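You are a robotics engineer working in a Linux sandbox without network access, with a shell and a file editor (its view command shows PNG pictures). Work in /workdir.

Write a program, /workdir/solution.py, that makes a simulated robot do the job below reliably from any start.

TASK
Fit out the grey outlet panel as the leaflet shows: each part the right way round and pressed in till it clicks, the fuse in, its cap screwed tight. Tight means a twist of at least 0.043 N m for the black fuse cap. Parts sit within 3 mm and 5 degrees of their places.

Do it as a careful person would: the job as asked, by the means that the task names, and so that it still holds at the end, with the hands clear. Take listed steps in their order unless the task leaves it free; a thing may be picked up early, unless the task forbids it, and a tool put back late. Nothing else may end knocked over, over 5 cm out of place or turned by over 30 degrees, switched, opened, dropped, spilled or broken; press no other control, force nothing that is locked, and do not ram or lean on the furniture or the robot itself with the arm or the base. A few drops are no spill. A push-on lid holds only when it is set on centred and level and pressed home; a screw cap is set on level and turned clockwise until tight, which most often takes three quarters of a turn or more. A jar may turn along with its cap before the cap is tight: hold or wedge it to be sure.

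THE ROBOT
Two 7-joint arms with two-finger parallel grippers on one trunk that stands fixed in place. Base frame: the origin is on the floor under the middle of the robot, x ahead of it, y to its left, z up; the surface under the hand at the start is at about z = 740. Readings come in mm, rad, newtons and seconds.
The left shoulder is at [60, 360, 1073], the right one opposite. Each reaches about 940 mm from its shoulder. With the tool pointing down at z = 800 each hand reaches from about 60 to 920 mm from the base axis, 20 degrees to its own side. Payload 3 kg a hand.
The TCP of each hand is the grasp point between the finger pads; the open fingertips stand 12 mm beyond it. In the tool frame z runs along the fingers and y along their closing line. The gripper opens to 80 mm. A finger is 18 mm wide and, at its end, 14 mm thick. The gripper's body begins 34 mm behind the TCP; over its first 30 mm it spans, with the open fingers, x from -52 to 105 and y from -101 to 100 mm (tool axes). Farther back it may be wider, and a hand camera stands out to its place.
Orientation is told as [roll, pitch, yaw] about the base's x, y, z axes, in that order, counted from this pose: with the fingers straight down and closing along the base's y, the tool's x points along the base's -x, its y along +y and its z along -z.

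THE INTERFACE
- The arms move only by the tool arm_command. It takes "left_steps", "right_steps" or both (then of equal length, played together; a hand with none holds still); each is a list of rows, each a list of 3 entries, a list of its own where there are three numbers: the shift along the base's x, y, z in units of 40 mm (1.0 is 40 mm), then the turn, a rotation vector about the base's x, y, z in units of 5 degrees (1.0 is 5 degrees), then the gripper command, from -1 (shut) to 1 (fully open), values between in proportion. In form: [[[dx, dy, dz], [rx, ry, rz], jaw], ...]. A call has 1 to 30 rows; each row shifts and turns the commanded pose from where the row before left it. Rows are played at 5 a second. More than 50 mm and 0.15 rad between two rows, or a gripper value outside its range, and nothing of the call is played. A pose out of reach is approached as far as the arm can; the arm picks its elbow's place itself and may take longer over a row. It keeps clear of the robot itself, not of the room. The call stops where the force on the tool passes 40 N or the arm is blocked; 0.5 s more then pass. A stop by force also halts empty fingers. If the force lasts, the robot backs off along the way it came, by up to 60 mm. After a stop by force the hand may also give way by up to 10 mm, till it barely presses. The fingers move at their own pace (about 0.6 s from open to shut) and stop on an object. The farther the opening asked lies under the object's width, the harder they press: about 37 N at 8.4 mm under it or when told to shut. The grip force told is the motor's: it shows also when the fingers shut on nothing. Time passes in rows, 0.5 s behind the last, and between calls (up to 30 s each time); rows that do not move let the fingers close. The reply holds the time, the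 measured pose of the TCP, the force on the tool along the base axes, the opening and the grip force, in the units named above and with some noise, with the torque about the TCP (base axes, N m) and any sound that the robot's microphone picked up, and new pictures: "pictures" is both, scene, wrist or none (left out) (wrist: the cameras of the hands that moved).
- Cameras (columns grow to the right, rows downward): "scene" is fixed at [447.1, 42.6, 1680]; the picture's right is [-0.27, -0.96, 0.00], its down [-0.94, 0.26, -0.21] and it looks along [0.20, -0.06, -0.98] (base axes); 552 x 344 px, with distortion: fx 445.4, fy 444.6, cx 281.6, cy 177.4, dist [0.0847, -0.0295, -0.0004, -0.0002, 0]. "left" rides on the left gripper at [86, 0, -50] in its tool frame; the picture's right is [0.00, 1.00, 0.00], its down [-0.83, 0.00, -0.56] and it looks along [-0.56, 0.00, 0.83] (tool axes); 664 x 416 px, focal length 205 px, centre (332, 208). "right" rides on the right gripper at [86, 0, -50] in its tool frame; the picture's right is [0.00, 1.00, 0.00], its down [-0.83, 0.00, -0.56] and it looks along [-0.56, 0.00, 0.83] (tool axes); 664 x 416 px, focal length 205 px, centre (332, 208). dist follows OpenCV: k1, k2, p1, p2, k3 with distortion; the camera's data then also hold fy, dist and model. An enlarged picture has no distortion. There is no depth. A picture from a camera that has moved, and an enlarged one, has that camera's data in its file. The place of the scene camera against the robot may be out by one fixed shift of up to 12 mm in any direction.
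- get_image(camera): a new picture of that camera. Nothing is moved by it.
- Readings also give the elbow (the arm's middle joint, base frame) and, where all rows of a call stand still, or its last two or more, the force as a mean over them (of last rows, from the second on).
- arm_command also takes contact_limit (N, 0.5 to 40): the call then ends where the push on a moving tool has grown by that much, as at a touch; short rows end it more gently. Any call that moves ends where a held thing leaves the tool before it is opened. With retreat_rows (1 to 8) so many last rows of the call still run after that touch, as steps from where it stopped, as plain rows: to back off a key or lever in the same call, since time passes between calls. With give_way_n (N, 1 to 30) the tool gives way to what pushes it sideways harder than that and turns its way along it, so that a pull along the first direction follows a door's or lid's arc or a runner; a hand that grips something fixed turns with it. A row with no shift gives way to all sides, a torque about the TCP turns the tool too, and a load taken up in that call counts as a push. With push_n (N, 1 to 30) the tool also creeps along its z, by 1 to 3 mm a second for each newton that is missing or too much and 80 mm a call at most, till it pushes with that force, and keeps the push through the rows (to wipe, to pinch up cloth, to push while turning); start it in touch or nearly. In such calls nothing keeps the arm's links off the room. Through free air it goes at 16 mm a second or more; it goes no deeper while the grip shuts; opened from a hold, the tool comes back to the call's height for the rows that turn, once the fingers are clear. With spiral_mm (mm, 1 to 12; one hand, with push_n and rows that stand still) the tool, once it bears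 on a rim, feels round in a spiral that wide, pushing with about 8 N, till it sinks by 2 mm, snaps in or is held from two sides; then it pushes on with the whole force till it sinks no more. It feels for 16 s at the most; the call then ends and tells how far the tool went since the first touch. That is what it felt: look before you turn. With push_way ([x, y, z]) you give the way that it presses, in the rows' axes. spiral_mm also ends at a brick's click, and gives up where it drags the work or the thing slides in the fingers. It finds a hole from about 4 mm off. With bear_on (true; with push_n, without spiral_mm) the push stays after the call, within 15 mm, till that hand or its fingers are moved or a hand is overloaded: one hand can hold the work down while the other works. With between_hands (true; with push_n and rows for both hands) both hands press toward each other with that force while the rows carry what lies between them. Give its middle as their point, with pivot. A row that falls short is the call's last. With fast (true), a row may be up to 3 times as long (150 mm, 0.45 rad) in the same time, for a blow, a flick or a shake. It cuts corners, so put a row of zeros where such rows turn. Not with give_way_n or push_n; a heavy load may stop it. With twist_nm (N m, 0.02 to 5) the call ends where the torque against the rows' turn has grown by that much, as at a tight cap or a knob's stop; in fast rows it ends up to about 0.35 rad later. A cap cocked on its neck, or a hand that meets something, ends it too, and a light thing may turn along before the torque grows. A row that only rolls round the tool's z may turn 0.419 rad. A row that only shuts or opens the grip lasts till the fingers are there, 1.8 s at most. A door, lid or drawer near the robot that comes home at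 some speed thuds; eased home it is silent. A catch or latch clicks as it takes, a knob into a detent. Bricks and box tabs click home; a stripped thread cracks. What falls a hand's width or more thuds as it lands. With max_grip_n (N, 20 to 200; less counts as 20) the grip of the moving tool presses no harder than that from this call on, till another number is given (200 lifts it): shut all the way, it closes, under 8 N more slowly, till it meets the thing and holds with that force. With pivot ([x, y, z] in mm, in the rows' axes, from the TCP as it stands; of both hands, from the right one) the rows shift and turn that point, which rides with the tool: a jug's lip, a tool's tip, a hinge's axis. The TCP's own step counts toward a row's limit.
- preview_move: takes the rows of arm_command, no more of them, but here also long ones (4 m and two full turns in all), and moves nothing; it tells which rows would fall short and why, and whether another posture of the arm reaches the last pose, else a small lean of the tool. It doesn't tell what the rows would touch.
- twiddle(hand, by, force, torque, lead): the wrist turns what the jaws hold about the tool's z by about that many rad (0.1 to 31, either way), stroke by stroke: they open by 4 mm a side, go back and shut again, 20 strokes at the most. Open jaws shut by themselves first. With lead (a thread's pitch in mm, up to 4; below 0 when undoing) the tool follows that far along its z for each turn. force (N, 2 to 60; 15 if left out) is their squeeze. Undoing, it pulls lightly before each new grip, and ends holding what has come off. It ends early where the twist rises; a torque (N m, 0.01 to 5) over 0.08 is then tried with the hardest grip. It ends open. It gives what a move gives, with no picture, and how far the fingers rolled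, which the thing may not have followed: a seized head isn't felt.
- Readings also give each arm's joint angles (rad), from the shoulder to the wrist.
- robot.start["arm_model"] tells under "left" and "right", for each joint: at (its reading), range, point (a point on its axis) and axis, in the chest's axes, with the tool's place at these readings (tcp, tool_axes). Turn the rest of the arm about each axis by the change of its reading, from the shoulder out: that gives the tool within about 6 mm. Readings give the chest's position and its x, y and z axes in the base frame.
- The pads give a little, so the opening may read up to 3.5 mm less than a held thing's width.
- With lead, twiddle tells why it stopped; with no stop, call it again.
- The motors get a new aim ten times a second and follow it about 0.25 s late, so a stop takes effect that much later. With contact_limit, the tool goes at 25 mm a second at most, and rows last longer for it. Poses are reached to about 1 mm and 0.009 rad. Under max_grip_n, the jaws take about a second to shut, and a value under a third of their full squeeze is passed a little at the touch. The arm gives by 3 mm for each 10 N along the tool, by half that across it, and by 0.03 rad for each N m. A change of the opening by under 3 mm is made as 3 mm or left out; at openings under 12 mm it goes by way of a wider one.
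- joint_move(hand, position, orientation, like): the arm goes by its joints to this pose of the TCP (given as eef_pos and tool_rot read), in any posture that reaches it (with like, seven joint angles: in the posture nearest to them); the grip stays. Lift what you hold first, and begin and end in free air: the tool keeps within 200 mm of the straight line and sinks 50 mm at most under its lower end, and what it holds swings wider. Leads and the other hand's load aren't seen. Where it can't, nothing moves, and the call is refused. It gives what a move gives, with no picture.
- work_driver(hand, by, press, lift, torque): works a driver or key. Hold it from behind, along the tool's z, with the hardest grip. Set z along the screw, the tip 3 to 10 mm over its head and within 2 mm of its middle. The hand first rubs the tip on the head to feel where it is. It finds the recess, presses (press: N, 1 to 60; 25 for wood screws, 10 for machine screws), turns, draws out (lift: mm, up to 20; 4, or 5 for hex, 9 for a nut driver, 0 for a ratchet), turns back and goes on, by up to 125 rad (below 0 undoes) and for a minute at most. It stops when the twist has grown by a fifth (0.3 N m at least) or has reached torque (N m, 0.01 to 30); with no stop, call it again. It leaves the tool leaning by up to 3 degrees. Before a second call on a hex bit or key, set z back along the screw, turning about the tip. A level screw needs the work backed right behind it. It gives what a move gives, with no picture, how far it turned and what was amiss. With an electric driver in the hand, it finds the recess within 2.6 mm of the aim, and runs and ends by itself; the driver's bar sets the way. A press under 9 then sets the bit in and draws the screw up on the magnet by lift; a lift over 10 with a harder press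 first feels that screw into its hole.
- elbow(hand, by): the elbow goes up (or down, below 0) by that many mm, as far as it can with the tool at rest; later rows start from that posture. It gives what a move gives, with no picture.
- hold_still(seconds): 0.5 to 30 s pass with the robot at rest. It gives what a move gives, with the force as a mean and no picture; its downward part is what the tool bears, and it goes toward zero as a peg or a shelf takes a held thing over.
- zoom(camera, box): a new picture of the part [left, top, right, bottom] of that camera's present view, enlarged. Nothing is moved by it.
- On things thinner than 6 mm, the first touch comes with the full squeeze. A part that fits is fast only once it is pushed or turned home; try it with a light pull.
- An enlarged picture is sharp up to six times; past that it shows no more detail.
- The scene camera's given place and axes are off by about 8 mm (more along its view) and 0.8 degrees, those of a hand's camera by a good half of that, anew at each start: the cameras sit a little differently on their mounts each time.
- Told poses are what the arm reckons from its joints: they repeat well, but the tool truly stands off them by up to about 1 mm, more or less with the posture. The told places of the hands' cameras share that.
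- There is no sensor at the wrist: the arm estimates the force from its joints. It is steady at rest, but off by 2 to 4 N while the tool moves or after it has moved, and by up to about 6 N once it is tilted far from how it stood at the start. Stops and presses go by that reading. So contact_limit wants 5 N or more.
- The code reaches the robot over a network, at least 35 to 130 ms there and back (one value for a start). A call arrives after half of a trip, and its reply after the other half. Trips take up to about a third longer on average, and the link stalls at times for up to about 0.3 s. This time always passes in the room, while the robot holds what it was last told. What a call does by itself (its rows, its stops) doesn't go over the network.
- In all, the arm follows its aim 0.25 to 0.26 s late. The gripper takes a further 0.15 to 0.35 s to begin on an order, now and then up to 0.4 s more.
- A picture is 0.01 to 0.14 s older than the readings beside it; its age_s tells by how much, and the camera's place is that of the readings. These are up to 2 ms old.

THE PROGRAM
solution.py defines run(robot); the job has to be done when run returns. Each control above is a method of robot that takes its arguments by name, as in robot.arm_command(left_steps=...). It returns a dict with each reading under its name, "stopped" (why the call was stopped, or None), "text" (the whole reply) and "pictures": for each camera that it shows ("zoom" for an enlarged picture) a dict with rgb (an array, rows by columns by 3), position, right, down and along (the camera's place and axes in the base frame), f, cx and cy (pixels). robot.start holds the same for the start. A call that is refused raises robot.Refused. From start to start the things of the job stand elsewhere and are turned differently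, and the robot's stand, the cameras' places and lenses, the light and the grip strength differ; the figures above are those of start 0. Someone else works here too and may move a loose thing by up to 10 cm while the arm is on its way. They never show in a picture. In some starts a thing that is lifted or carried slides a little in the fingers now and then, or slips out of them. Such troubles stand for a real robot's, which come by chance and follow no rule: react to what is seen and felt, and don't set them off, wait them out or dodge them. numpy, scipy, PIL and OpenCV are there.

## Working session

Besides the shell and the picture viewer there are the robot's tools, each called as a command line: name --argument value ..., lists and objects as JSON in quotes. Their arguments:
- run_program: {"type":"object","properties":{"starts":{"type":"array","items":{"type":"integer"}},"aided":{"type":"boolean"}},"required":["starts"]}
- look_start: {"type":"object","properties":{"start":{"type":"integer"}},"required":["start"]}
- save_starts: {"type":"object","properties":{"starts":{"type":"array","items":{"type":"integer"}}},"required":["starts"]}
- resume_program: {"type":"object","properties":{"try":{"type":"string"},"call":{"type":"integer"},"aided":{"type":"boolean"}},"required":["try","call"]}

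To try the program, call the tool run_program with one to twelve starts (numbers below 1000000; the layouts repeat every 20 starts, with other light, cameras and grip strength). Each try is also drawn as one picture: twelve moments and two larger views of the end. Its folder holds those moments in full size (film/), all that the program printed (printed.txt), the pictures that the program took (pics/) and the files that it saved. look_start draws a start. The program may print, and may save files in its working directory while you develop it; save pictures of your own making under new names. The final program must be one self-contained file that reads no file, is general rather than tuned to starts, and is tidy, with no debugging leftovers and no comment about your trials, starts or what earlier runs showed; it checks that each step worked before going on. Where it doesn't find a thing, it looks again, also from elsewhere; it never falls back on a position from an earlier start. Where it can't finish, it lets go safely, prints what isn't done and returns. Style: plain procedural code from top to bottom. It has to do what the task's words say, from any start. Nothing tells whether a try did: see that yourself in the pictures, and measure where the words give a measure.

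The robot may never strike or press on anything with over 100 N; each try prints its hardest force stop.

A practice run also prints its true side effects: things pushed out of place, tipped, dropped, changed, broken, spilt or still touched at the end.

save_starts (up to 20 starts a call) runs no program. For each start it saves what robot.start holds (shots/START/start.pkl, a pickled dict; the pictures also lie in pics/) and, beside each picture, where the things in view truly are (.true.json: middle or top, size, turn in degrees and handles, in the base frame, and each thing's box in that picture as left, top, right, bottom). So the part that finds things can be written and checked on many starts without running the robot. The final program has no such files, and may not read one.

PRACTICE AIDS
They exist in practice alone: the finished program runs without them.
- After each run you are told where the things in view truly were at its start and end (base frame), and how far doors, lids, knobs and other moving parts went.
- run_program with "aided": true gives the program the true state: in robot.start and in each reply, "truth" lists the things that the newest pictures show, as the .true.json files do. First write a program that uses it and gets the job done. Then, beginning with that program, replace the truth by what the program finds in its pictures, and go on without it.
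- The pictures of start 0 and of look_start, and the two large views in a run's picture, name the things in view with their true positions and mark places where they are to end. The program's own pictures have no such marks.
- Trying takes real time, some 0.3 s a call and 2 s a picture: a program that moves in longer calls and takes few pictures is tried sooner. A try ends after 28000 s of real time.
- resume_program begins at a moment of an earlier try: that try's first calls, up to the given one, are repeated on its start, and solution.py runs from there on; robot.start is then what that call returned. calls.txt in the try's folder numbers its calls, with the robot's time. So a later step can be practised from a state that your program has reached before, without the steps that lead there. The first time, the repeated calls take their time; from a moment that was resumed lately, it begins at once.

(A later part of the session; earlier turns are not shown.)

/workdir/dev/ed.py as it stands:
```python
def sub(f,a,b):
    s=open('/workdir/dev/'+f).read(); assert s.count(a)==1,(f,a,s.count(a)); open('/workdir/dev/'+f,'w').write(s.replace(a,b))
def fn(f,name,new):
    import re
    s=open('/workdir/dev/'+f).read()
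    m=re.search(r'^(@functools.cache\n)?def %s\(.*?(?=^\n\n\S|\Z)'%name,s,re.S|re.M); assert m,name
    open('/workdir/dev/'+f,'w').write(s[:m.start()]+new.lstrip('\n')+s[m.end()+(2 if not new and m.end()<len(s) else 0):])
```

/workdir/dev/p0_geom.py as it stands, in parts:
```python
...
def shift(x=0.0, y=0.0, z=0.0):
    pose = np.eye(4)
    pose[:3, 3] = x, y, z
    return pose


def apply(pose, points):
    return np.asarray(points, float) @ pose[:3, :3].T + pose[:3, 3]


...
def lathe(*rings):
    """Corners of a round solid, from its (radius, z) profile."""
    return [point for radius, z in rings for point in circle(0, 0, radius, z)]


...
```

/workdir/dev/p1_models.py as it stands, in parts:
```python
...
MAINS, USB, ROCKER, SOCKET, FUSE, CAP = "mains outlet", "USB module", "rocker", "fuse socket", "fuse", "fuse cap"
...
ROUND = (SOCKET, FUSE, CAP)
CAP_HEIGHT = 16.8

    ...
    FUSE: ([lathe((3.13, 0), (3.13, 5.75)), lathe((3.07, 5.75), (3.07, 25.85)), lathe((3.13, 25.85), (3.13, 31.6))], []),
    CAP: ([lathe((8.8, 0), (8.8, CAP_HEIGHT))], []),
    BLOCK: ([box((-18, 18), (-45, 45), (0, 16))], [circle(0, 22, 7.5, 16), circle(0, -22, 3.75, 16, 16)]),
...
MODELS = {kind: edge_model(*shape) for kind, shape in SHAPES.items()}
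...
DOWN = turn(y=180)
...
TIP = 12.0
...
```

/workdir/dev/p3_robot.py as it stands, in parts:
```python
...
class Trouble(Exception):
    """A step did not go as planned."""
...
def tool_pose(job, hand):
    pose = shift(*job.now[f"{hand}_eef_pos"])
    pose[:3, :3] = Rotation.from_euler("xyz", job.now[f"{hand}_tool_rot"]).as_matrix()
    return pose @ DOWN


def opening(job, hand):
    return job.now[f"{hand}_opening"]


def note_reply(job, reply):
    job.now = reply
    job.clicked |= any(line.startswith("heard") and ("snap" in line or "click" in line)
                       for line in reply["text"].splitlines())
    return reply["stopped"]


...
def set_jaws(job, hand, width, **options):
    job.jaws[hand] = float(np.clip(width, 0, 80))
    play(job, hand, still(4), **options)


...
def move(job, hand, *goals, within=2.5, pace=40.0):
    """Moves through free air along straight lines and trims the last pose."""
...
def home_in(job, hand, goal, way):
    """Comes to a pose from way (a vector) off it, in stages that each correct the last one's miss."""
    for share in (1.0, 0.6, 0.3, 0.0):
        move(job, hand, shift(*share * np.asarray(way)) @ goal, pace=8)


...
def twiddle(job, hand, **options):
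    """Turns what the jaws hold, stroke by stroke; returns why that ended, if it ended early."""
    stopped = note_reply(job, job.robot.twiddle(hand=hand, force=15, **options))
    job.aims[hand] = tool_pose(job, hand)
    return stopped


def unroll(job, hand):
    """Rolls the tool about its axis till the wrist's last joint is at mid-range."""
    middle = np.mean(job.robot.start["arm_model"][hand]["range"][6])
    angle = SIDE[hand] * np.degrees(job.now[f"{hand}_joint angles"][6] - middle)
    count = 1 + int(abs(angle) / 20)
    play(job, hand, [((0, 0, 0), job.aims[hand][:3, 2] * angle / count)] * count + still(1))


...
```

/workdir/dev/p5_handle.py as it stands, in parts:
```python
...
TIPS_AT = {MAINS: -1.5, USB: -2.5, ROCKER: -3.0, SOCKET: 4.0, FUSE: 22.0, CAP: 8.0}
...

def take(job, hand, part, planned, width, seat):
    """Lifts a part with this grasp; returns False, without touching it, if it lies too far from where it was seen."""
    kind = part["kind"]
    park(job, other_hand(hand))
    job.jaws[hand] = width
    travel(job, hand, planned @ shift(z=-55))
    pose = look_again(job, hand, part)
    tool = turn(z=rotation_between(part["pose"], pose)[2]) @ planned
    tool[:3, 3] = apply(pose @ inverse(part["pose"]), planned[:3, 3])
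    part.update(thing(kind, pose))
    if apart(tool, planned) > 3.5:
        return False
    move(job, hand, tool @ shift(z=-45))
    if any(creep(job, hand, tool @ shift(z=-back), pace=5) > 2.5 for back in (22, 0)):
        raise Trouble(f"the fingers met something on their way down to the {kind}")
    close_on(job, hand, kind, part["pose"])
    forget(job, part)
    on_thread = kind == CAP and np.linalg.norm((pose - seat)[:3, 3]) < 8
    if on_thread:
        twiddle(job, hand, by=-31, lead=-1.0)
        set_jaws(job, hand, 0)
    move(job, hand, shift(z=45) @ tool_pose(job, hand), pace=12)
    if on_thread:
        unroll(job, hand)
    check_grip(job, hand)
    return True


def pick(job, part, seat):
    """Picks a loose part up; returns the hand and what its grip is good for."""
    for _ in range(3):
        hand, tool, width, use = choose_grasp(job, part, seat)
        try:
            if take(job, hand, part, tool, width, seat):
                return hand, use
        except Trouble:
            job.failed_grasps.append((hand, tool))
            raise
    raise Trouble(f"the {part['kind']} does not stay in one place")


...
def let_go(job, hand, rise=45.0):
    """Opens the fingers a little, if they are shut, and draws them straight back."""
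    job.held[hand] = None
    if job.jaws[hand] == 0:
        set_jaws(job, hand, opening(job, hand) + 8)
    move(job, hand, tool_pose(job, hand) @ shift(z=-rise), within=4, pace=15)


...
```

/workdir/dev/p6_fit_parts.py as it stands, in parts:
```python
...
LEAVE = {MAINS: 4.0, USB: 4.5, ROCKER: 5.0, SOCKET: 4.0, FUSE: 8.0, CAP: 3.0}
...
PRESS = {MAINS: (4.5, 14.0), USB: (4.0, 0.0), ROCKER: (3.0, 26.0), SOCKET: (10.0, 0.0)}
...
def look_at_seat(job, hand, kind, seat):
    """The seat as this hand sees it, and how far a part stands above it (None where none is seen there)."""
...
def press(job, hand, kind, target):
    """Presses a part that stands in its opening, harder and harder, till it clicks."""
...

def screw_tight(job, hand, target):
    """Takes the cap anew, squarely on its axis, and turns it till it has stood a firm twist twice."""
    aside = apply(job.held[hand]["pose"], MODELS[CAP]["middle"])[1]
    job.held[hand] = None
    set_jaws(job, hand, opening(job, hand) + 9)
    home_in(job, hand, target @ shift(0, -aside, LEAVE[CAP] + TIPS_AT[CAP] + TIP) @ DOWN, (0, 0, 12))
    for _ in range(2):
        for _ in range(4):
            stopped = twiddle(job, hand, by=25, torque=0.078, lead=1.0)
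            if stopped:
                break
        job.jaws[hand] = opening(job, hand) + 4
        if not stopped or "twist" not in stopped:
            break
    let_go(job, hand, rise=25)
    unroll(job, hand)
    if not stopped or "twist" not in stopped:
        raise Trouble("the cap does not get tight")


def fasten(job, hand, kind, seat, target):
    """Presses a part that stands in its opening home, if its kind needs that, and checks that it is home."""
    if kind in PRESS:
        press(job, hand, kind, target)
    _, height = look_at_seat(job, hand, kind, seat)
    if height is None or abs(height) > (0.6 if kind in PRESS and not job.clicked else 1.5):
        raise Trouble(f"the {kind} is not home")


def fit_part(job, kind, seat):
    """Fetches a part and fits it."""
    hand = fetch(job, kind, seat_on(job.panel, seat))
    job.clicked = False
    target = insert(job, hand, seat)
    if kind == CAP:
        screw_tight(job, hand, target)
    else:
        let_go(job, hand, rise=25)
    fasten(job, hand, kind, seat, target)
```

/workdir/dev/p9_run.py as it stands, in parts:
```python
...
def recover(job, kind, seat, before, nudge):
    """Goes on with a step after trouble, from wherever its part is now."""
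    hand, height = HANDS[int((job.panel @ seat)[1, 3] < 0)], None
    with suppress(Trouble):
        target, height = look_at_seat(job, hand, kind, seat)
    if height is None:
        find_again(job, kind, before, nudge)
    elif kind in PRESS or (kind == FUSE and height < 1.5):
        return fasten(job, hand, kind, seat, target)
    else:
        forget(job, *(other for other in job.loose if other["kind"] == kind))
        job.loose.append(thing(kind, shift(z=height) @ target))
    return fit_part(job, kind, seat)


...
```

```bash
cd /workdir; cat dev/hook.py dev/x_chaos.py dev/chaos.json dev/build.sh dev/log.sh dev/ed.py dev/lib.py; ls runs | tail -30
```

```text
# ======== development hooks ========
import pickle, time as _t, os
np.set_printoptions(precision=2, suppress=True, linewidth=200)
_D = {'n': 0, 'job': None, 't0': _t.time()}
def _log(*a):
    j = _D['job']
    print('[%4.0f %5.1f v%d]' % (_t.time() - _D['t0'], j.now['time_s'] if j else 0, _D['n']), *a, flush=True)
def _p(pose):
    return '(%.1f %.1f %.1f yaw %.1f up %s)' % (*pose[:3, 3], heading(pose[:3, 0]), pose[:3, 2].round(3))
def _wrap(name, after=None, before=None):
    if name not in globals(): return
    f = globals()[name]
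    def g(*a, **k):
        if before: before(*a, **k)
        try:
            r = f(*a, **k)
        except Trouble as e:
            if not getattr(e, 'logged', 0): _log('TROUBLE in', name, e, [_t_(_D['job'], h) for h in HANDS]); e.logged = 1
            raise
        if after: after(r, *a, **k)
        return r
    globals()[name] = g
def _mv(v, *a, **k):
    _D['n'] += 1; v['n'] = _D['n']
    d = {k: v[k] for k in ('hand', 'tool', 'camera', 'f', 'centre', 'n') if k in v}; d['opening'] = opening(_D['job'], v['hand']) if 'hand' in v else 0
    pickle.dump(d, open('v%03d.pkl' % v['n'], 'wb'))
    cv2.imwrite('v%03d.png' % v['n'], v['rgb'][:, :, ::-1])
_wrap('make_view', _mv)
class _Count:
    def __init__(s, robot): s.r = robot; s.n = 0; s.start = robot.start; s.Refused = robot.Refused
    def __getattr__(s, name):
        f = getattr(s.r, name)
        def g(**k):
            s.n += 1
            try: return f(**k)
            except s.Refused as e: _log('REFUSED', name, e); raise
        return g
def _bg(j, r): _D.update(job=j); j.robot = _Count(r)
_wrap('begin', _bg)
def _step(job, kind, seat):
    _log('STEP', len(job.fitted), kind, 'call', job.robot.n)
    pickle.dump(({k: v for k, v in vars(job).items() if k != 'robot'}, job.robot.start, job.robot.n), open('step%d.pkl' % len(job.fitted), 'wb'))
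_wrap('do_step', None, _step)
def _cal(r, job, hand):
    d = inverse(job.told_mounts[hand]) @ job.mounts[hand]
    _log('cal', hand, d[:3, 3], rotation_between(np.eye(4), d), 'panel', _p(job.panel))
    pickle.dump({k: v for k, v in vars(job).items() if k not in ('robot', 'now')}, open('job.pkl', 'wb'))
_wrap('calibrate', _cal)
_wrap('find_panel', lambda r, job, v: _log('panel', _p(job.panel)))
_wrap('find_leaflet', lambda r, job, f: _log('leaflet', None if r is None else r['corners'][:, :3].round(0).tolist()))
_wrap('identify', lambda r, job, view, spot, c, reach: _log('identify', np.round(spot), len(c), round(reach), '%.2f' % r['score'], r['kind'], _p(r['pose'])))
_wrap('changed_spots', lambda r, *a: _log('changed', r))
_wrap('locate', lambda r, job, kind, spot: _log('locate', spot, job.loose[-1]['kind'], '%.2f' % job.loose[-1]['score'], _p(job.loose[-1]['pose'])) if job.loose else _log('locate none'))
_wrap('park', lambda r, job, hand: _S.get('q') and _log('unwound', hand, _S['q'], job.now[hand + '_joint angles']), lambda job, hand: _S.update(q=None))
_wrap('travel', lambda r, job, hand, *a, **k: _S.update(q=job.now[hand + '_joint angles'] if np.abs(job.now[hand + '_joint angles'])[[0, 2, 4]].max() > 0.8 else None))
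_wrap('fit_standing_fuse', lambda r, *a: _log('fuse', '%.2f' % r[1], _p(r[0])))
def _nr(r, job, reply):
    extra = [l[:150] for l in reply['text'].split('\n') if not l.startswith(('left', 'right', 'chest', 'time_s', 'stops so', 'stopped in')) and l.strip()]
    if extra or r: _log('   reply', r and r[:110], extra)
_wrap('note_reply', _nr)
_S = {}
def _rf(r, model, pose, views, *a, **k): _S['support'] = r[1]
_wrap('refine', _rf); _wrap('best_fit', lambda r, *a, **k: _S.update(support=r[1]))
_wrap('right_way_round', lambda r, k, p, *a: (_S.update(support=_S['keep']), r is not p and _log('flipped')), lambda *a: _S.update(keep=_S.get('support')))
def _t_(job, hand): return _p(tool_pose(job, hand) @ DOWN) + ' open %.1f F %s' % (opening(job, hand), np.array(job.now[hand + '_wrist_force']))
_wrap('choose_grasp', lambda r, job, part, seat: _log('grasp', part['kind'], r[0], r[3], _p(r[1] @ DOWN), 'open %.0f gap %.1f' % (r[2], clearance(r[1], r[2], obstacles(job, but=part))), 'reach %.0f' % spare_reach(job, r[0], r[1])))
_wrap('look_again', lambda r, job, hand, part: _log('again %.2f' % _S['support'], _p(r), 'was', _p(part['pose'])))
_wrap('close_on', lambda r, job, hand, kind, pose: _log('closed', _t_(job, hand), 'grip', _p(DOWN @ job.held[hand]['pose'])))
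_wrap('check_grip', lambda r, job, hand: _log('grip %.2f' % _S['support'], _p(DOWN @ job.held[hand]['pose'])))
_wrap('creep', lambda r, job, hand, goal, **k: r > 1.2 and _log('creep left %.1f' % r, 'off', tool_pose(job, hand)[:3, 3] - goal[:3, 3], _t_(job, hand)))
_wrap('fit_panel', lambda r, job, hand, *a: _log('panel %.2f' % _S['support'], hand, _p(r)))
_wrap('insert', lambda r, job, hand, seat: _log('inserted', _t_(job, hand), 'part-seat', (tool_pose(job, hand) @ job.held[hand]['pose'])[:3, 3] - r[:3, 3]))
_wrap('look_at_seat', lambda r, job, hand, kind, seat: _log('height', kind, r[1] and round(r[1], 2), '%.2f' % _S['support']))
_wrap('put_down', lambda r, job, hand: _log('put down', _p(job.loose[-1]['pose'])))
def _pl(r, job, hand, steps, **o):
    if 'push_n' in o: _log('push', o, _t_(job, hand))
_wrap('play', _pl)
def _mvv(r, job, hand, *goals, within=2.5, **k):
    if 0: _log('trim', tool_pose(job, hand)[:3, 3] - goals[-1][:3, 3], rotation_between(goals[-1], tool_pose(job, hand)))
_wrap('move', _mvv)

import builtins as _b, sys as _sys
_out = open('log.txt', 'w')
def _log(*a):
    j = _D['job']
    _b.print('[%4.0f %5.1f v%d]' % (_t.time() - _D['t0'], j.now['time_s'] if j else 0, _D['n']), *a, flush=True, file=_out)
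def print(*a):
    _log('PRINT', *a); _b.print(*a)

# ---- practice only: let parts go at chosen moments, to exercise the recovery
import json as _json, random as _random
_PLAN = _json.load(open('/workdir/dev/chaos.json'))
_real = dict(insert=insert, run=run)
_left = {}
def insert(job, hand, seat):
    step = len(job.fitted)
    todo = _left.setdefault(step, list(_PLAN.get(str(step), [])))
    if not todo: return _real['insert'](job, hand, seat)
    rng = _random.Random(int(job.now['time_s'] * 10))
    mode = todo.pop(0); kind = job.held[hand]['kind']
    target = seat_on(job.panel, seat)
    tool = fitting_pose(kind, job.held[hand]['pose'], target)
    if mode == 'seat':
        tool = shift(z=ENTRY[kind] + 2.5) @ tool
    elif mode == 'panel':
        tool = shift(rng.uniform(-12, 12), rng.uniform(-12, 12) + (20 if step > 2 else 0), ENTRY[kind] + 22 + (8 if step > 4 else 0)) @ tool
    else:
        spot = free_spot(job, 500, 170 * SIDE[hand], 80)
        lean = {'mat': 35, 'side': 60, 'over': 60}[mode]
        tool = shift(*spot + (0, 0, 90)) @ turn(y=lean) @ DOWN
    travel(job, hand, shift(z=20) @ tool, within=10); move(job, hand, tool, within=10)
    _log('CHAOS drop', mode, kind, _p(tool_pose(job, hand) @ job.held[hand]['pose']))
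    set_jaws(job, hand, opening(job, hand) + 25); move(job, hand, tool_pose(job, hand) @ shift(z=-30), within=10); set_jaws(job, hand, 0)
    raise Trouble('chaos')
def run(robot):
    if 'resume' not in _PLAN: return _real['run'](robot)
    state, start, n = pickle.load(open(_PLAN['resume'], 'rb'))
    job = SimpleNamespace(**{"failed_grasps": [], **state}); job.robot = _Count(robot); job.robot.start = start; job.robot.n = n; _D['job'] = job
    for kind, seat in SEATS[len(job.fitted):_PLAN.get('until', 7)]:
        if not do_step(job, kind, seat): break
    free_hands(job)
{"4":["panel"],"5":["panel","mat"],"6":["seat","panel","side"]}
#!/bin/bash
cd /workdir; cat dev/p[0-9]_*.py > solution.py; [ "$1" = final ] || cat dev/hook.py $1 >> solution.py; python3 -c "import solution" && wc -l solution.py; rm -rf __pycache__
#!/bin/bash
cut -c1-${W:-200} /workdir/runs/$1*/log.txt | sed 's/up \[[-0. ]*1\.\]//g' | grep -v -E "${X:-zzzz}"
def sub(f,a,b):
    s=open('/workdir/dev/'+f).read(); assert s.count(a)==1,(f,a,s.count(a)); open('/workdir/dev/'+f,'w').write(s.replace(a,b))
def fn(f,name,new):
    import re
    s=open('/workdir/dev/'+f).read()
    m=re.search(r'^(@functools.cache\n)?def %s\(.*?(?=^\n\n\S|\Z)'%name,s,re.S|re.M); assert m,name
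    open('/workdir/dev/'+f,'w').write(s[:m.start()]+new.lstrip('\n')+s[m.end()+(2 if not new and m.end()<len(s) else 0):])
import os,sys,pickle,glob,time
for f in sorted(glob.glob('/workdir/dev/p[0-9]_*.py'))+['/workdir/dev/dbg.py']: exec(compile(open(f).read(),f,'exec'))
np.set_printoptions(precision=2,suppress=True,linewidth=200)
016_start1
016_start2
016_start3
016_start4
017_start1
017_start10
017_start3
017_start5
017_start6
017_start7
017_start8
017_start9
018_start9
019_start9
020_start11
020_start12
021_start11
022_start11
023_start13
023_start14
024_start14
024_start15
024_start16
024_start17
024_start18
024_start19
025_start16
026_start16
027_start0
027_start2
```

```bash
cd /workdir; cp -r dev dev_bak3; cat > /tmp/e.py <<'EOF'
exec(open('/workdir/dev/ed.py').read())
sub('p5_handle.py','def take(job, hand, part, planned, width, seat):','def take(job, hand, part, planned, width):')
sub('p5_handle.py','''    on_thread = kind == CAP and np.linalg.norm((pose - seat)[:3, 3]) < 8
    if on_thread:
        twiddle(job, hand, by=-31, lead=-1.0)
        set_jaws(job, hand, 0)
    move(job, hand, shift(z=45) @ tool_pose(job, hand), pace=12)
    if on_thread:
        unroll(job, hand)
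''','''    move(job, hand, shift(z=45) @ tool_pose(job, hand), pace=12)
''')
sub('p5_handle.py','take(job, hand, part, tool, width, seat)','take(job, hand, part, tool, width)')
sub('p1_models.py','CAP_HEIGHT = 16.8','CAP_RADIUS, CAP_HEIGHT = 8.8, 16.8')
sub('p1_models.py','lathe((8.8, 0), (8.8, CAP_HEIGHT))','lathe((CAP_RADIUS, 0), (CAP_RADIUS, CAP_HEIGHT))')
fn('p3_robot.py','twiddle','')
fn('p6_fit_parts.py','screw_tight','''
def screw_tight(job, hand, target):
    """Takes the cap anew, squarely on its axis, and turns it till it has stood a firm twist twice."""
    held, job.held[hand] = job.held[hand], None
    aside = apply(held["pose"], MODELS[CAP]["middle"])[1] if held else 0.0
    set_jaws(job, hand, 2 * CAP_RADIUS + 9)
    tool = target @ shift(0, -aside, LEAVE[CAP] + TIPS_AT[CAP] + TIP) @ DOWN
    home_in(job, hand, tool, (0, 0, 12))
    tight = 0
    for _ in range(6):
        stopped = note_reply(job, job.robot.twiddle(hand=hand, by=25, force=15, torque=0.078, lead=1.0))
        job.aims[hand], job.jaws[hand] = tool_pose(job, hand), opening(job, hand) + 4
        tight += "twist" in (stopped or "")
        if tight == 2 or (stopped and "twist" not in stopped):
            break
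    let_go(job, hand, rise=25)
    unroll(job, hand)
    if tight < 2:
        raise Trouble("the cap does not get tight")
''')
fn('p6_fit_parts.py','fasten','''
def fasten(job, hand, kind, seat, target):
    """Presses or screws home a part that stands in its opening, as its kind needs, and checks that it is home."""
    if kind == CAP:
        screw_tight(job, hand, target)
    elif kind in PRESS:
        press(job, hand, kind, target)
    _, height = look_at_seat(job, hand, kind, seat)
    if height is None or abs(height) > (0.6 if kind in PRESS and not job.clicked else 1.5):
        raise Trouble(f"the {kind} is not home")
''')
sub('p6_fit_parts.py','''    if kind == CAP:
        screw_tight(job, hand, target)
    else:
        let_go(job, hand, rise=25)
    fasten(''','''    if kind != CAP:
        let_go(job, hand, rise=25)
    fasten(''')
sub('p9_run.py','''    elif kind in PRESS or (kind == FUSE and height < 1.5):''','''    elif kind in PRESS or height < (6.0 if kind == CAP else 1.5):''')
EOF
python3 /tmp/e.py; sed -n '/^def swing/,/^def parking_pose/p' dev/p3_robot.py; grep -n "twiddle\|reply" runs/024_start17/log.txt | tail; cat runs/027_start0/log.txt | grep -n -A40 "STEP 6" | cut -c1-220
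```

```text
def swing(job, hand, goal, posture):
    """Takes a hand through free air to a pose by its joints, into a posture like this; returns whether it could."""
    angles = Rotation.from_matrix((goal @ DOWN)[:3, :3]).as_euler("xyz")
    try:
        reply = job.robot.joint_move(hand=hand, position=goal[:3, 3].tolist(), orientation=angles.tolist(), like=posture)
    except job.robot.Refused:
        return False
    stopped = note_reply(job, reply)
    job.aims[hand] = tool_pose(job, hand)
    if stopped:
        raise Trouble(f"the {hand} hand was stopped: {stopped}")
    return miss(job, hand, goal) < 10


def unroll(job, hand):
    """Rolls the tool about its axis till the wrist's last joint is at mid-range."""
    middle = np.mean(job.robot.start["arm_model"][hand]["range"][6])
    angle = SIDE[hand] * np.degrees(job.now[f"{hand}_joint angles"][6] - middle)
    count = 1 + int(abs(angle) / 20)
    play(job, hand, [((0, 0, 0), job.aims[hand][:3, 2] * angle / count)] * count + still(1))


def parking_pose(job, hand):
37:[ 199 238.7 v41]    reply None ['heard: snap']
49:[ 226 277.9 v48]    reply stopped in row 4 (left hand): the force on the tool changed by as much as was asked; the commanded pose now li []
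52:[ 234 284.4 v48]    reply None ['heard: snap']
68:[ 271 335.0 v55]    reply None ['heard: snap']
81:[ 300 380.2 v62]    reply None ['heard: snap']
96:[ 352 449.0 v72]    reply stopped in row 4 (right hand): the force on the tool changed by as much as was asked; the commanded pose now l []
100:[ 365 455.6 v72]    reply None ['heard: snap']
131:[ 504 637.1 v94]    reply None ['fingers rolled: 17.453', 'strokes: 7']
132:[ 525 659.4 v94]    reply the twist at the wrist rose to the torque asked for ['fingers rolled: 0.733', 'strokes: 2', 'stopped: the twist at the wrist rose to the torque asked for']
133:[ 536 671.8 v94]    reply the twist at the wrist rose to the torque asked for ['fingers rolled: 0.035', 'strokes: 2', 'stopped: the twist at the wrist rose to the torque asked for']
149:[ 452 696.3 v109] STEP 6 fuse cap call 387
150-[ 454 702.9 v109] unwound left [0.695, -0.965, -0.833, 2.754, -0.693, 1.246, 0.398] [0.236, -0.721, -0.421, 2.791, -0.318, 1.051, 0.075]
151-[ 454 702.9 v110] grasp fuse cap right fit (627.6 -116.2 759.5 yaw 75.1 up [-0. -0.  1.]) open 33 gap 10.9 reach 148
152-[ 457 707.2 v111] again 0.78 (627.5 -116.4 739.8 yaw -0.4 up [-0. -0.  1.]) was (627.6 -116.2 739.5 yaw 0.1 up [-0. -0.  1.])
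153-[ 459 713.9 v111] closed (627.9 -117.0 759.3 yaw 74.5 up [0.   0.01 1.  ]) open 17.0 F [-0.2  0.4 -2.8] grip (0.6 -0.0 -19.5 yaw -74.9 up [-0.01  0.    1.  ])
154-[ 461 715.5 v112] grip 0.93 (1.0 -0.7 -19.9 yaw -74.9 up [ 0.02 -0.    1.  ])
155-[ 464 720.0 v112] CHAOS drop seat fuse cap (607.9 -19.3 788.0 yaw -74.6 up [0. 0. 1.])
156-[ 466 724.8 v112] PRINT The fuse cap: chaos
157-[ 472 737.8 v113] panel 0.89 right (629.2 29.4 775.7 yaw 0.1 up [ 0. -0.  1.])
158-[ 473 737.8 v114] height fuse cap 3.05 0.77
159-[ 473 737.8 v114] grasp fuse cap right fit (608.3 -19.3 801.7 yaw 0.1 up [-0. -0.  1.]) open 33 gap 9.6 reach 78
160-[ 474 740.4 v115] again 0.69 (608.2 -19.2 781.8 yaw 0.8 up [-0.  0.  1.]) was (608.3 -19.3 781.7 yaw 0.1 up [0. 0. 1.])
161-[ 478 747.1 v115] closed (608.4 -18.9 802.0 yaw 0.8 up [-0. -0.  1.]) open 16.8 F [-0.1  1.5  0.1] grip (-0.2 -0.0 -20.1 yaw 0.0 up [-0.  0.  1.])
162-[ 560 846.7 v115]    reply None ['fingers rolled: -17.314', 'strokes: 9']
163-[ 565 852.5 v115]    reply stopped in row 9 (right hand): the held thing left the tool; the commanded pose is now the measured one []
164-[ 565 852.5 v115] TROUBLE in play the part slipped out of the right hand ['(380.0 420.5 1029.2 yaw 0.1 up [-0. -0.  1.]) open 50.4 F [-0.3 -0.8  0.1]', '(608.5 -18.6 858.7 yaw 127.6 up [-0.01 -0.01  1.  ]) open 0.0 F
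165-[ 565 852.5 v115] PRINT The fuse cap: the part slipped out of the right hand
166-[ 571 866.6 v116] TROUBLE in fit_panel the panel is not seen in its place ['(380.2 420.2 1029.3 yaw 0.1 up [-0. -0.  1.]) open 50.4 F [-0.6  0.4 -0.4]', '(608.7 -18.4 851.5 yaw -0.1 up [-0. -0.  1.]) open 50.2 F [-0.
167-[ 581 886.9 v120] leaflet [[825.0, -166.0, 740.0], [1018.0, -156.0, 1005.0], [1018.0, -156.0, 740.0], [803.0, 254.0, 740.0], [996.0, 264.0, 1005.0], [996.0, 264.0, 740.0]]
168-[ 585 893.0 v121] identify [289. 185. 740.] 3 9 0.03 fuse cap (287.4 171.9 748.5 yaw 0.0 up [-0.  1. -0.])
169-[ 599 893.0 v121] identify [289. 185. 740.] 29 27 0.08 fuse cap (272.1 187.6 748.4 yaw -179.5 up [ 0.01 -1.   -0.  ])
170-[ 607 915.8 v122] identify [533.  22. 740.] 3 9 0.00 fuse cap (530.7 20.1 748.3 yaw 118.2 up [-0.88 -0.47  0.  ])
171-[ 620 915.8 v122] identify [533.  22. 740.] 29 27 0.30 fuse block (528.0 34.9 739.5 yaw 122.5 up [-0.  0.  1.])
172-[ 627 936.2 v123] flipped
173-[ 627 936.2 v123] identify [290. -60. 740.] 3 9 0.04 fuse cap (283.2 -60.5 739.5 yaw -179.9 up [0. 0. 1.])
174-[ 640 936.2 v123] identify [290. -60. 740.] 29 27 0.09 fuse socket (276.3 -59.3 748.9 yaw 47.5 up [0.   0.99 0.11])
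175-[ 646 953.2 v124] changed [array([587.76,  26.82, 775.55])]
176-[ 651 958.9 v126] locate [587.76  26.82 775.55] fuse block 1.00 (674.0 -190.2 739.5 yaw 0.1 up [-0. -0.  1.])
177-[ 659 972.8 v128] locate [288.65 185.43 742.55] fuse block 1.00 (674.0 -190.2 739.5 yaw 0.1 up [-0. -0.  1.])
178-[ 667 985.1 v130] locate [532.63  21.78 742.55] fuse block 1.00 (674.0 -190.2 739.5 yaw 0.1 up [-0. -0.  1.])
179-[ 674 997.0 v132] locate [290.   -60.   742.55] fuse block 1.00 (674.0 -190.2 739.5 yaw 0.1 up [-0. -0.  1.])
180-[ 675 997.0 v132] leaflet [[825.0, -166.0, 740.0], [1018.0, -156.0, 1005.0], [1018.0, -156.0, 740.0], [803.0, 254.0, 740.0], [996.0, 264.0, 1005.0], [996.0, 264.0, 740.0]]
181-[ 679 1003.6 v133] identify [289. 185. 740.] 4 9 0.05 fuse block (285.6 185.5 739.6 yaw -180.0 up [ 0. -0.  1.])
182-[ 692 1003.6 v133] identify [289. 185. 740.] 29 27 0.08 fuse (284.6 148.3 742.9 yaw 0.1 up [-0.  1. -0.])
183-[ 701 1026.4 v134] identify [533.  22. 740.] 4 9 0.22 fuse block (523.5 32.1 739.7 yaw -57.4 up [-0.  0.  1.])
184-[ 713 1026.4 v134] identify [533.  22. 740.] 29 27 0.30 fuse block (527.7 34.8 739.1 yaw 122.5 up [-0.  0.  1.])
185-[ 721 1046.4 v135] identify [290. -60. 740.] 4 9 0.04 fuse block (292.3 -59.8 739.7 yaw -0.0 up [0. 0. 1.])
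186-[ 733 1046.4 v135] identify [290. -60. 740.] 29 27 0.09 fuse socket (276.1 -82.7 748.8 yaw -131.9 up [ 0.01 -0.99  0.11])
187-[ 740 1062.9 v136] identify [ 677. -190.  740.] 4 9 1.00 fuse block (674.0 -190.0 739.6 yaw 0.1 up [-0. -0.  1.])
188-[ 740 1062.9 v136] PRINT The fuse cap: no loose fuse cap was found
189-[ 744 1072.6 v137] TROUBLE in fit_panel the panel is not seen in its place ['(379.8 419.5 1029.2 yaw 0.1 up [0. 0. 1.]) open 80.0 F [ 0.7 -0.2  0.4]', '(607.8 -18.5 850.4 yaw 0.1 up [ 0. -0.  1.]) open 50.0 F [-0.1  
```

```bash
cd /workdir; cat > /tmp/e.py <<'EOF'
exec(open('/workdir/dev/ed.py').read())
sub('p6_fit_parts.py','''        tight += "twist" in (stopped or "")
        if tight == 2 or (stopped and "twist" not in stopped):
            break
''','''        tight = tight + 1 if stopped and "twist" in stopped else 0
        if tight == 2 or (stopped and not tight):
            break
''')
EOF
python3 /tmp/e.py; echo '{"6":["seat"],"resume":"/workdir/runs/027_start0/step6.pkl","until":7}' > dev/chaos.json; dev/build.sh dev/x_chaos.py
```

```text
1606 solution.py
```

resume_program --try "027_start0" --call 387

```text
start 0: the program ran to its end; ended at 860 s after 38 calls; force stops 0; side effects: none; picture: runs/028_start0/film.png
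truly, at the start (base frame, mm): white cartridge fuse middle [675.0, -212.0, 760.0], turned 90.0 degrees; black mains outlet middle [746.0, 94.0, 752.0], turned -151.0 degrees; black mains outlet middle [655.0, 258.0, 752.0], turned -176.0 degrees; grey usb module middle [764.0, 216.0, 752.0], turned -34.0 degrees; red rocker middle [760.0, -9.0, 754.0], turned -92.0 degrees; black fuse socket middle [482.0, -7.0, 749.0], turned 156.0 degrees; black fuse cap middle [629.0, -116.0, 748.0], turned 112.0 degrees; grey outlet panel middle [630.0, 30.0, 775.0], turned -90.0 degrees
truly, at the end (base frame, mm): white cartridge fuse middle [609.0, -19.0, 776.0], turned -137.0 degrees; black mains outlet middle [647.0, 32.0, 768.0], turned -90.0 degrees; black mains outlet middle [613.0, 32.0, 768.0], turned -90.0 degrees; grey usb module middle [630.0, 82.0, 768.0], turned -90.0 degrees; red rocker middle [644.0, -19.0, 771.0], turned -90.0 degrees; black fuse socket middle [609.0, -19.0, 768.0], turned 2.0 degrees; black fuse cap middle [609.0, -19.0, 788.0], turned 41.0 degrees
The fuse cap: chaos
```

```bash
cd /workdir; dev/log.sh 028_start0 | tail -20; echo '{"6":["seat","panel","side"],"resume":"/workdir/runs/027_start2/step6.pkl","until":7}' > dev/chaos.json; dev/log.sh 027_start2 | grep -A70 "STEP 6" | cut -c1-190
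```

```text
[ 357 696.3 v0] STEP 6 fuse cap call 387
[ 359 702.7 v0] unwound left [0.696, -0.967, -0.831, 2.754, -0.695, 1.248, 0.4] [0.236, -0.723, -0.421, 2.793, -0.318, 1.051, 0.075]
[ 360 702.7 v1] grasp fuse cap right fit (627.6 -116.2 759.5 yaw 75.1 ) open 33 gap 10.9 reach 148
[ 362 707.2 v2] again 0.82 (627.7 -116.4 739.8 yaw -0.4 ) was (627.6 -116.2 739.5 yaw 0.1 )
[ 365 714.0 v2] closed (628.4 -116.7 760.0 yaw 74.3 ) open 16.8 F [ 0.1  0.8 -3.5] grip (0.2 -0.0 -20.2 yaw -75.2 )
[ 367 715.6 v3] grip 0.88 (0.7 -0.8 -20.5 yaw -75.2 up [ 0.02 -0.    1.  ])
[ 370 720.2 v3] CHAOS drop seat fuse cap (608.6 -18.5 788.2 yaw -75.4 )
[ 372 725.2 v3] PRINT The fuse cap: chaos
[ 379 738.2 v4] panel 0.90 right (629.2 29.3 776.0 yaw 0.1 )
[ 380 738.2 v5] height fuse cap 2.97 0.74
[ 447 814.2 v5]    reply None ['fingers rolled: 17.453', 'strokes: 7']
[ 467 837.1 v5]    reply the twist at the wrist rose to the torque asked for ['fingers rolled: 1.134', 'strokes: 3', 'stopped: the twist at the wrist rose to the torque asked for']
[ 476 849.0 v5]    reply the twist at the wrist rose to the torque asked for ['fingers rolled: 0.035', 'strokes: 2', 'stopped: the twist at the wrist rose to the torque asked for']
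[ 479 853.4 v6] panel 0.92 right (628.5 29.7 775.6 yaw 0.3 )
[ 480 853.4 v7] height fuse cap -0.2 0.84
[ 482 703.0 v112] STEP 6 fuse cap call 411
[ 484 709.8 v112] unwound left [0.749, -1.026, -0.874, 2.749, -0.749, 1.293, 0.44] [0.236, -0.724, -0.421, 2.793, -0.318, 1.052, 0.072]
[ 485 709.8 v113] grasp fuse cap right fit (464.5 -139.6 759.6 yaw 14.7 ) open 33 gap 30.9 reach 96
[ 487 713.8 v114] again 0.81 (464.2 -139.7 739.6 yaw -0.7 ) was (464.5 -139.6 739.6 yaw -0.3 )
[ 491 720.4 v114] closed (464.4 -140.0 760.2 yaw 14.3 ) open 16.3 F [-0.4  1.1  0.5] grip (-0.2 0.0 -20.7 yaw -15.0 )
[ 493 722.0 v115] grip 0.87 (0.4 1.2 -20.9 yaw -15.0 up [0.   0.01 1.  ])
[ 497 725.3 v115] CHAOS drop seat fuse cap (558.9 -117.7 787.7 yaw -15.0 up [-0.    0.01  1.  ])
[ 499 729.8 v115] PRINT The fuse cap: chaos
[ 504 741.4 v116] panel 0.92 right (580.4 -68.9 775.1 yaw 0.1 )
[ 505 741.4 v117] height fuse cap None 0.25
[ 515 761.7 v121] leaflet [[765.0, -244.0, 740.0], [956.0, -269.0, 1005.0], [956.0, -269.0, 740.0], [819.0, 172.0, 740.0], [1011.0, 147.0, 1005.0], [1011.0, 147.0, 740.0]]
[ 519 766.8 v122] changed [array([ 556.2 , -124.11,  775.66])]
[ 525 772.3 v124] locate [ 556.2  -124.11  775.66] fuse cap 0.92 (559.9 -118.0 782.8 yaw -110.3 up [-0.47 -0.2   0.86])
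[ 525 772.3 v124] grasp fuse cap right fit (551.5 -121.6 800.5 yaw 24.8 up [-0.39 -0.17  0.91]) open 33 gap 8.4 reach 109
[ 528 777.9 v125] again 0.82 (558.2 -118.0 783.5 yaw -110.0 up [-0.47 -0.21  0.86]) was (559.9 -118.0 782.8 yaw -110.3 up [-0.47 -0.2   0.86])
[ 532 784.5 v125] closed (549.4 -121.7 801.5 yaw 25.3 up [-0.39 -0.17  0.91]) open 17.0 F [0.9 0.1 0.8] grip (1.0 -0.0 -20.4 yaw -139.4 up [-0.1   0.    0.99])
[ 548 794.2 v125]    reply it has come off its thread and is still held ['fingers rolled: -4.887', 'strokes: 2', 'stopped: it has come off its thread and is still held']
[ 554 799.5 v126] grip 0.86 (1.7 0.7 -21.4 yaw -139.4 up [-0.09  0.    1.  ])
[ 558 804.6 v126] TROUBLE in move the right hand cannot get to [ 569. -109.  857.] ['(380.3 419.9 1029.2 yaw 0.3 ) open 79.9 F [2.1 0.9 2.8]', '(550.0 -119.3 858.7 yaw 130.9 up [-0.34 
[ 558 804.6 v126] PRINT The fuse cap: the right hand cannot get to [ 569. -109.  857.]
[ 560 806.6 v126] creep left 5.6 off [-2.8 -1.4 -4.7] (547.2 -120.7 879.0 yaw 130.5 up [-0.35  0.1   0.93]) open 17.0 F [-0.2  0.2 -0.8]
[ 563 810.0 v126] TROUBLE in move the right hand cannot get to [ 450. -121.  786.] ['(380.4 419.9 1029.2 yaw 0.3 ) open 79.9 F [ 1.7 -0.1  1.3]', '(539.5 -122.2 878.7 yaw 124.3 up [-0.
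[ 564 812.0 v126] creep left 4.9 off [-1.9 -1.2 -4.3] (537.6 -123.4 899.4 yaw 123.9 up [-0.37  0.1   0.92]) open 17.0 F [-0.1  0.1 -0.6]
[ 567 815.3 v126] TROUBLE in move the right hand cannot get to [ 380. -420. 1030.] ['(380.4 419.9 1029.2 yaw 0.3 ) open 79.9 F [1.4 0.7 1.5]', '(527.0 -139.0 908.7 yaw 118.0 up [-0.36 
[ 570 818.8 v126] TROUBLE in move the right hand cannot get to [ 450. -121.  786.] ['(380.5 419.8 1029.2 yaw 0.3 ) open 79.9 F [1.7 0.5 2.1]', '(519.5 -139.3 905.5 yaw 111.9 up [-0.36 
[ 571 820.7 v126] creep left 5.6 off [-2.  -1.8 -4.9] (517.5 -141.1 925.6 yaw 112.1 up [-0.38  0.11  0.92]) open 17.0 F [ 0.4 -0.4  0.1]
[ 574 824.1 v126] TROUBLE in move the right hand cannot get to [ 380. -420. 1030.] ['(380.3 419.8 1029.3 yaw 0.3 ) open 79.9 F [0.5 0.9 2.5]', '(508.0 -154.4 932.8 yaw 106.9 up [-0.38 
[ 574 824.1 v126] REFUSED joint_move it found no way there; nothing moved
[ 577 827.5 v126] TROUBLE in move the right hand cannot get to [ 450. -121.  786.] ['(380.4 419.8 1029.2 yaw 0.3 ) open 79.9 F [1.2 0.3 2.4]', '(501.7 -153.6 927.2 yaw 100.5 up [-0.37 
[ 578 829.0 v126]    reply None ['heard: thud']
[ 579 832.1 v126] TROUBLE in move the right hand cannot get to [ 479. -146.  982.] ['(380.5 419.8 1029.2 yaw 0.3 ) open 79.9 F [3.1 2.  3.6]', '(496.0 -153.4 939.6 yaw 100.3 up [-0.38 
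[ 581 835.9 v126] TROUBLE in move the right hand cannot get to [ 559. -118.  851.] ['(380.5 419.8 1029.2 yaw 0.3 ) open 79.9 F [1.5 0.4 2.2]', '(504.6 -148.3 925.9 yaw 101.7 up [-0.35 
[ 582 839.2 v126] TROUBLE in move the right hand cannot get to [ 380. -420. 1030.] ['(380.3 419.7 1029.3 yaw 0.3 ) open 79.9 F [1.1 0.3 2.6]', '(492.5 -168.9 937.1 yaw 94.9 up [-0.34  
[ 592 858.9 v130] leaflet [[765.0, -244.0, 740.0], [956.0, -269.0, 1005.0], [956.0, -269.0, 740.0], [819.0, 172.0, 740.0], [1011.0, 147.0, 1005.0], [1011.0, 147.0, 740.0]]
[ 595 863.3 v131] identify [ 562. -223.  740.] 3 9 0.83 fuse cap (558.9 -229.7 749.1 yaw -8.0 up [ 0.13  0.99 -0.  ])
[ 595 863.3 v131] grasp fuse cap right pass (558.5 -233.2 754.4 yaw 82.5 ) open 33 gap 13.8 reach 132
[ 597 867.4 v132] flipped
[ 597 867.4 v132] again 0.85 (561.3 -214.3 749.0 yaw -8.1 up [-0.14 -0.99  0.  ]) was (558.9 -229.7 749.1 yaw -8.0 up [ 0.13  0.99 -0.  ])
[ 597 867.4 v132] grasp fuse cap left pass (561.8 -210.8 754.2 yaw -97.9 ) open 27 gap 4.0 reach 17
[ 601 876.3 v133] again 0.78 (561.0 -214.0 748.7 yaw -7.3 up [-0.11 -0.99  0.  ]) was (561.3 -214.3 749.0 yaw -8.1 up [-0.14 -0.99  0.  ])
[ 604 882.9 v133] closed (562.3 -211.2 754.1 yaw -96.3 up [0.01 0.   1.  ]) open 16.0 F [ 0.3 -0.1  1.9] grip (2.9 0.0 -5.4 yaw 91.4 up [ 1. -0. -0.])
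[ 606 884.5 v134] grip 0.75 (3.4 -0.5 -5.3 yaw 82.5 up [ 1.   -0.01  0.01])
[ 612 891.1 v135] grip 0.84 (3.5 -0.4 -5.3 yaw 76.6 up [ 1.   -0.02  0.02])
[ 622 904.1 v136] closed (449.4 -20.5 874.4 yaw 90.2 up [-0.02 -0.69  0.72]) open 16.7 F [-0.3  0.6  1. ] grip (-0.7 0.0 -19.8 yaw -174.5 )
[ 628 912.1 v137] grip 0.85 (0.7 0.9 -21.4 yaw -174.5 up [0.04 0.01 1.  ])
[ 634 919.9 v137] CHAOS drop side fuse cap (431.2 -169.0 818.3 yaw -167.7 up [ 0.89 -0.    0.47])
[ 636 924.6 v137] PRINT The fuse cap: chaos
[ 641 936.2 v138] panel 0.94 right (580.0 -69.2 775.4 yaw -0.1 )
[ 642 936.2 v139] height fuse cap None 0.26
[ 651 956.0 v143] leaflet [[763.0, -248.0, 740.0], [954.0, -273.0, 1005.0], [954.0, -273.0, 740.0], [817.0, 168.0, 740.0], [1009.0, 143.0, 1005.0], [1009.0, 143.0, 740.0]]
[ 654 960.5 v144] identify [ 514. -161.  740.] 3 9 1.00 fuse cap (513.9 -152.0 749.4 yaw 179.5 up [-0.01 -1.   -0.  ])
[ 655 960.5 v144] grasp fuse cap right move (511.0 -160.4 754.7 yaw -0.4 ) open 30 gap 4.7 reach 86
[ 656 963.2 v145] again 0.98 (513.2 -152.3 749.4 yaw 179.3 up [-0.01 -1.   -0.  ]) was (513.9 -152.0 749.4 yaw 179.5 up [-0.01 -1.   -0.  ])
[ 659 969.8 v145] closed (510.9 -160.0 754.5 yaw -0.7 up [ 0.   -0.01  1.  ]) open 16.7 F [0.5 1.4 1.3] grip (2.2 8.4 -4.9 yaw 177.6 up [ 0. -1. -0.])
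[ 662 971.4 v146] grip 1.00 (1.6 9.8 -5.3 yaw -178.4 up [ 0.01 -1.    0.  ])
[ 667 976.5 v146]    reply stopped in row 12 (right hand): the force on the tool changed by as much as was asked; the commanded pose now  []
[ 667 976.5 v146] creep left 1.5 off [ 0.49 -0.23  1.36] (448.8 -121.6 754.6 yaw 0.2 up [ 0.   -0.01  1.  ]) open 16.7 F [0.6 1.  1.1]
[ 668 979.5 v146] put down (449.9 -111.6 748.4 yaw -179.6 up [ 0.01 -1.    0.  ])
[ 668 979.5 v146] grasp fuse cap left pass (449.9 -108.1 753.7 yaw -89.6 ) open 27 gap 2.7 reach 60
[ 671 987.0 v147] again 0.81 (452.2 -112.9 748.9 yaw -178.5 up [ 0.02 -1.    0.  ]) was (449.9 -111.6 748.4 yaw -179.6 up [ 0.01 -1.    0.  ])
[ 674 993.7 v147] closed (452.2 -109.3 754.8 yaw -88.9 ) open 16.0 F [2.1 1.9 3.8] grip (3.6 0.0 -5.9 yaw -89.6 up [ 1. -0.  0.])
[ 676 995.2 v148] grip 0.82 (4.4 -0.5 -5.9 yaw -87.7 up [ 1. -0.  0.])
[ 680 1001.0 v149] grip 0.84 (4.5 -0.4 -6.0 yaw -86.7 up [ 1.   -0.    0.01])
[ 689 1014.5 v150] closed (449.7 -22.7 874.6 yaw 90.2 up [-0.01 -0.69  0.73]) open 16.7 F [0.7 1.  0.2] grip (0.2 -0.0 -19.8 yaw 174.3 )
[ 695 1022.3 v151] grip 0.89 (1.5 1.1 -20.9 yaw 174.2 up [0.01 0.01 1.  ])
[ 700 1027.2 v152] grip 0.93 (1.7 1.2 -21.2 yaw 174.2 up [0.01 0.01 1.  ])
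[ 701 1027.2 v153] panel 0.94 right (580.1 -69.3 775.6 yaw -0.1 )
[ 705 1033.3 v153] inserted (557.6 -119.3 803.0 yaw -0.1 up [-0.01 -0.01  1.  ]) open 16.7 F [0.9 1.9 1.7] part-seat [ 0.51 -0.08  3.1 ]
[ 770 1107.0 v153]    reply None ['fingers rolled: 17.628', 'strokes: 7']
[ 788 1129.8 v153]    reply the twist at the wrist rose to the torque asked for ['fingers rolled: 1.117', 'strokes: 3', 'stopped: the twist at the wrist rose to the torque asked for']
[ 797 1141.7 v153]    reply the twist at the wrist rose to the torque asked for ['fingers rolled: 0.035', 'strokes: 2', 'stopped: the twist at the wrist rose to the torque asked for']
```

```bash
cd /workdir; ls runs/027_start2 | grep -v '^v[0-9]' ; sed -n 440,472p runs/027_start2/calls.txt | cut -c1-250; dev/build.sh dev/x_chaos.py
```

```text
calls.txt
film
film.png
job.pkl
log.txt
pics
printed.txt
solution.py
step0.pkl
step1.pkl
step2.pkl
step3.pkl
step4.pkl
step5.pkl
step6.pkl
440 752.0 s get_image
441 755.2 s arm_command
442 757.0 s arm_command
443 759.4 s arm_command
444 759.5 s get_image
445 761.7 s arm_command
446 761.8 s get_image
447 766.8 s arm_command
448 766.8 s zoom
449 770.3 s arm_command
450 770.4 s zoom
451 772.3 s arm_command
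452 772.3 s zoom
453 777.9 s arm_command
454 778.0 s zoom
455 779.2 s arm_command
456 781.0 s arm_command
457 782.8 s arm_command
458 784.5 s arm_command
459 794.2 s twiddle
460 795.6 s arm_command
461 797.2 s arm_command
462 799.5 s arm_command
463 799.6 s zoom
464 802.3 s arm_command
465 803.1 s arm_command
466 803.8 s arm_command
467 804.6 s arm_command
468 806.6 s arm_command
469 807.6 s arm_command
470 808.4 s arm_command
471 809.2 s arm_command
472 810.0 s arm_command
1606 solution.py
```

resume_program --try "027_start2" --call 411

```text
start 2: the program ran to its end; ended at 1114 s after 178 calls; force stops 0; side effects: none; picture: runs/029_start2/film.png
truly, at the start (base frame, mm): white cartridge fuse middle [625.0, -312.0, 760.0], turned 90.0 degrees; black mains outlet middle [671.0, 82.0, 752.0], turned 131.0 degrees; black mains outlet middle [461.0, -36.0, 752.0], turned -65.0 degrees; grey usb module middle [678.0, 225.0, 752.0], turned 21.0 degrees; red rocker middle [660.0, -43.0, 754.0], turned 163.0 degrees; black fuse socket middle [677.0, -155.0, 749.0], turned 147.0 degrees; black fuse cap middle [465.0, -140.0, 748.0], turned -97.0 degrees; grey outlet panel middle [580.0, -70.0, 775.0], turned -90.0 degrees; leaflet middle [890.0, -54.0, 873.0], turned -97.0 degrees
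truly, at the end (base frame, mm): white cartridge fuse middle [559.0, -119.0, 776.0], turned -163.0 degrees; black mains outlet middle [563.0, -68.0, 768.0], turned -90.0 degrees; black mains outlet middle [597.0, -68.0, 768.0], turned -90.0 degrees; grey usb module middle [580.0, -18.0, 768.0], turned -90.0 degrees; red rocker middle [594.0, -119.0, 771.0], turned -90.0 degrees; black fuse socket middle [559.0, -119.0, 768.0], turned -111.0 degrees; black fuse cap middle [559.0, -119.0, 788.0], turned -161.0 degrees
The fuse cap: chaos
The fuse cap: chaos
The fuse cap: chaos
```

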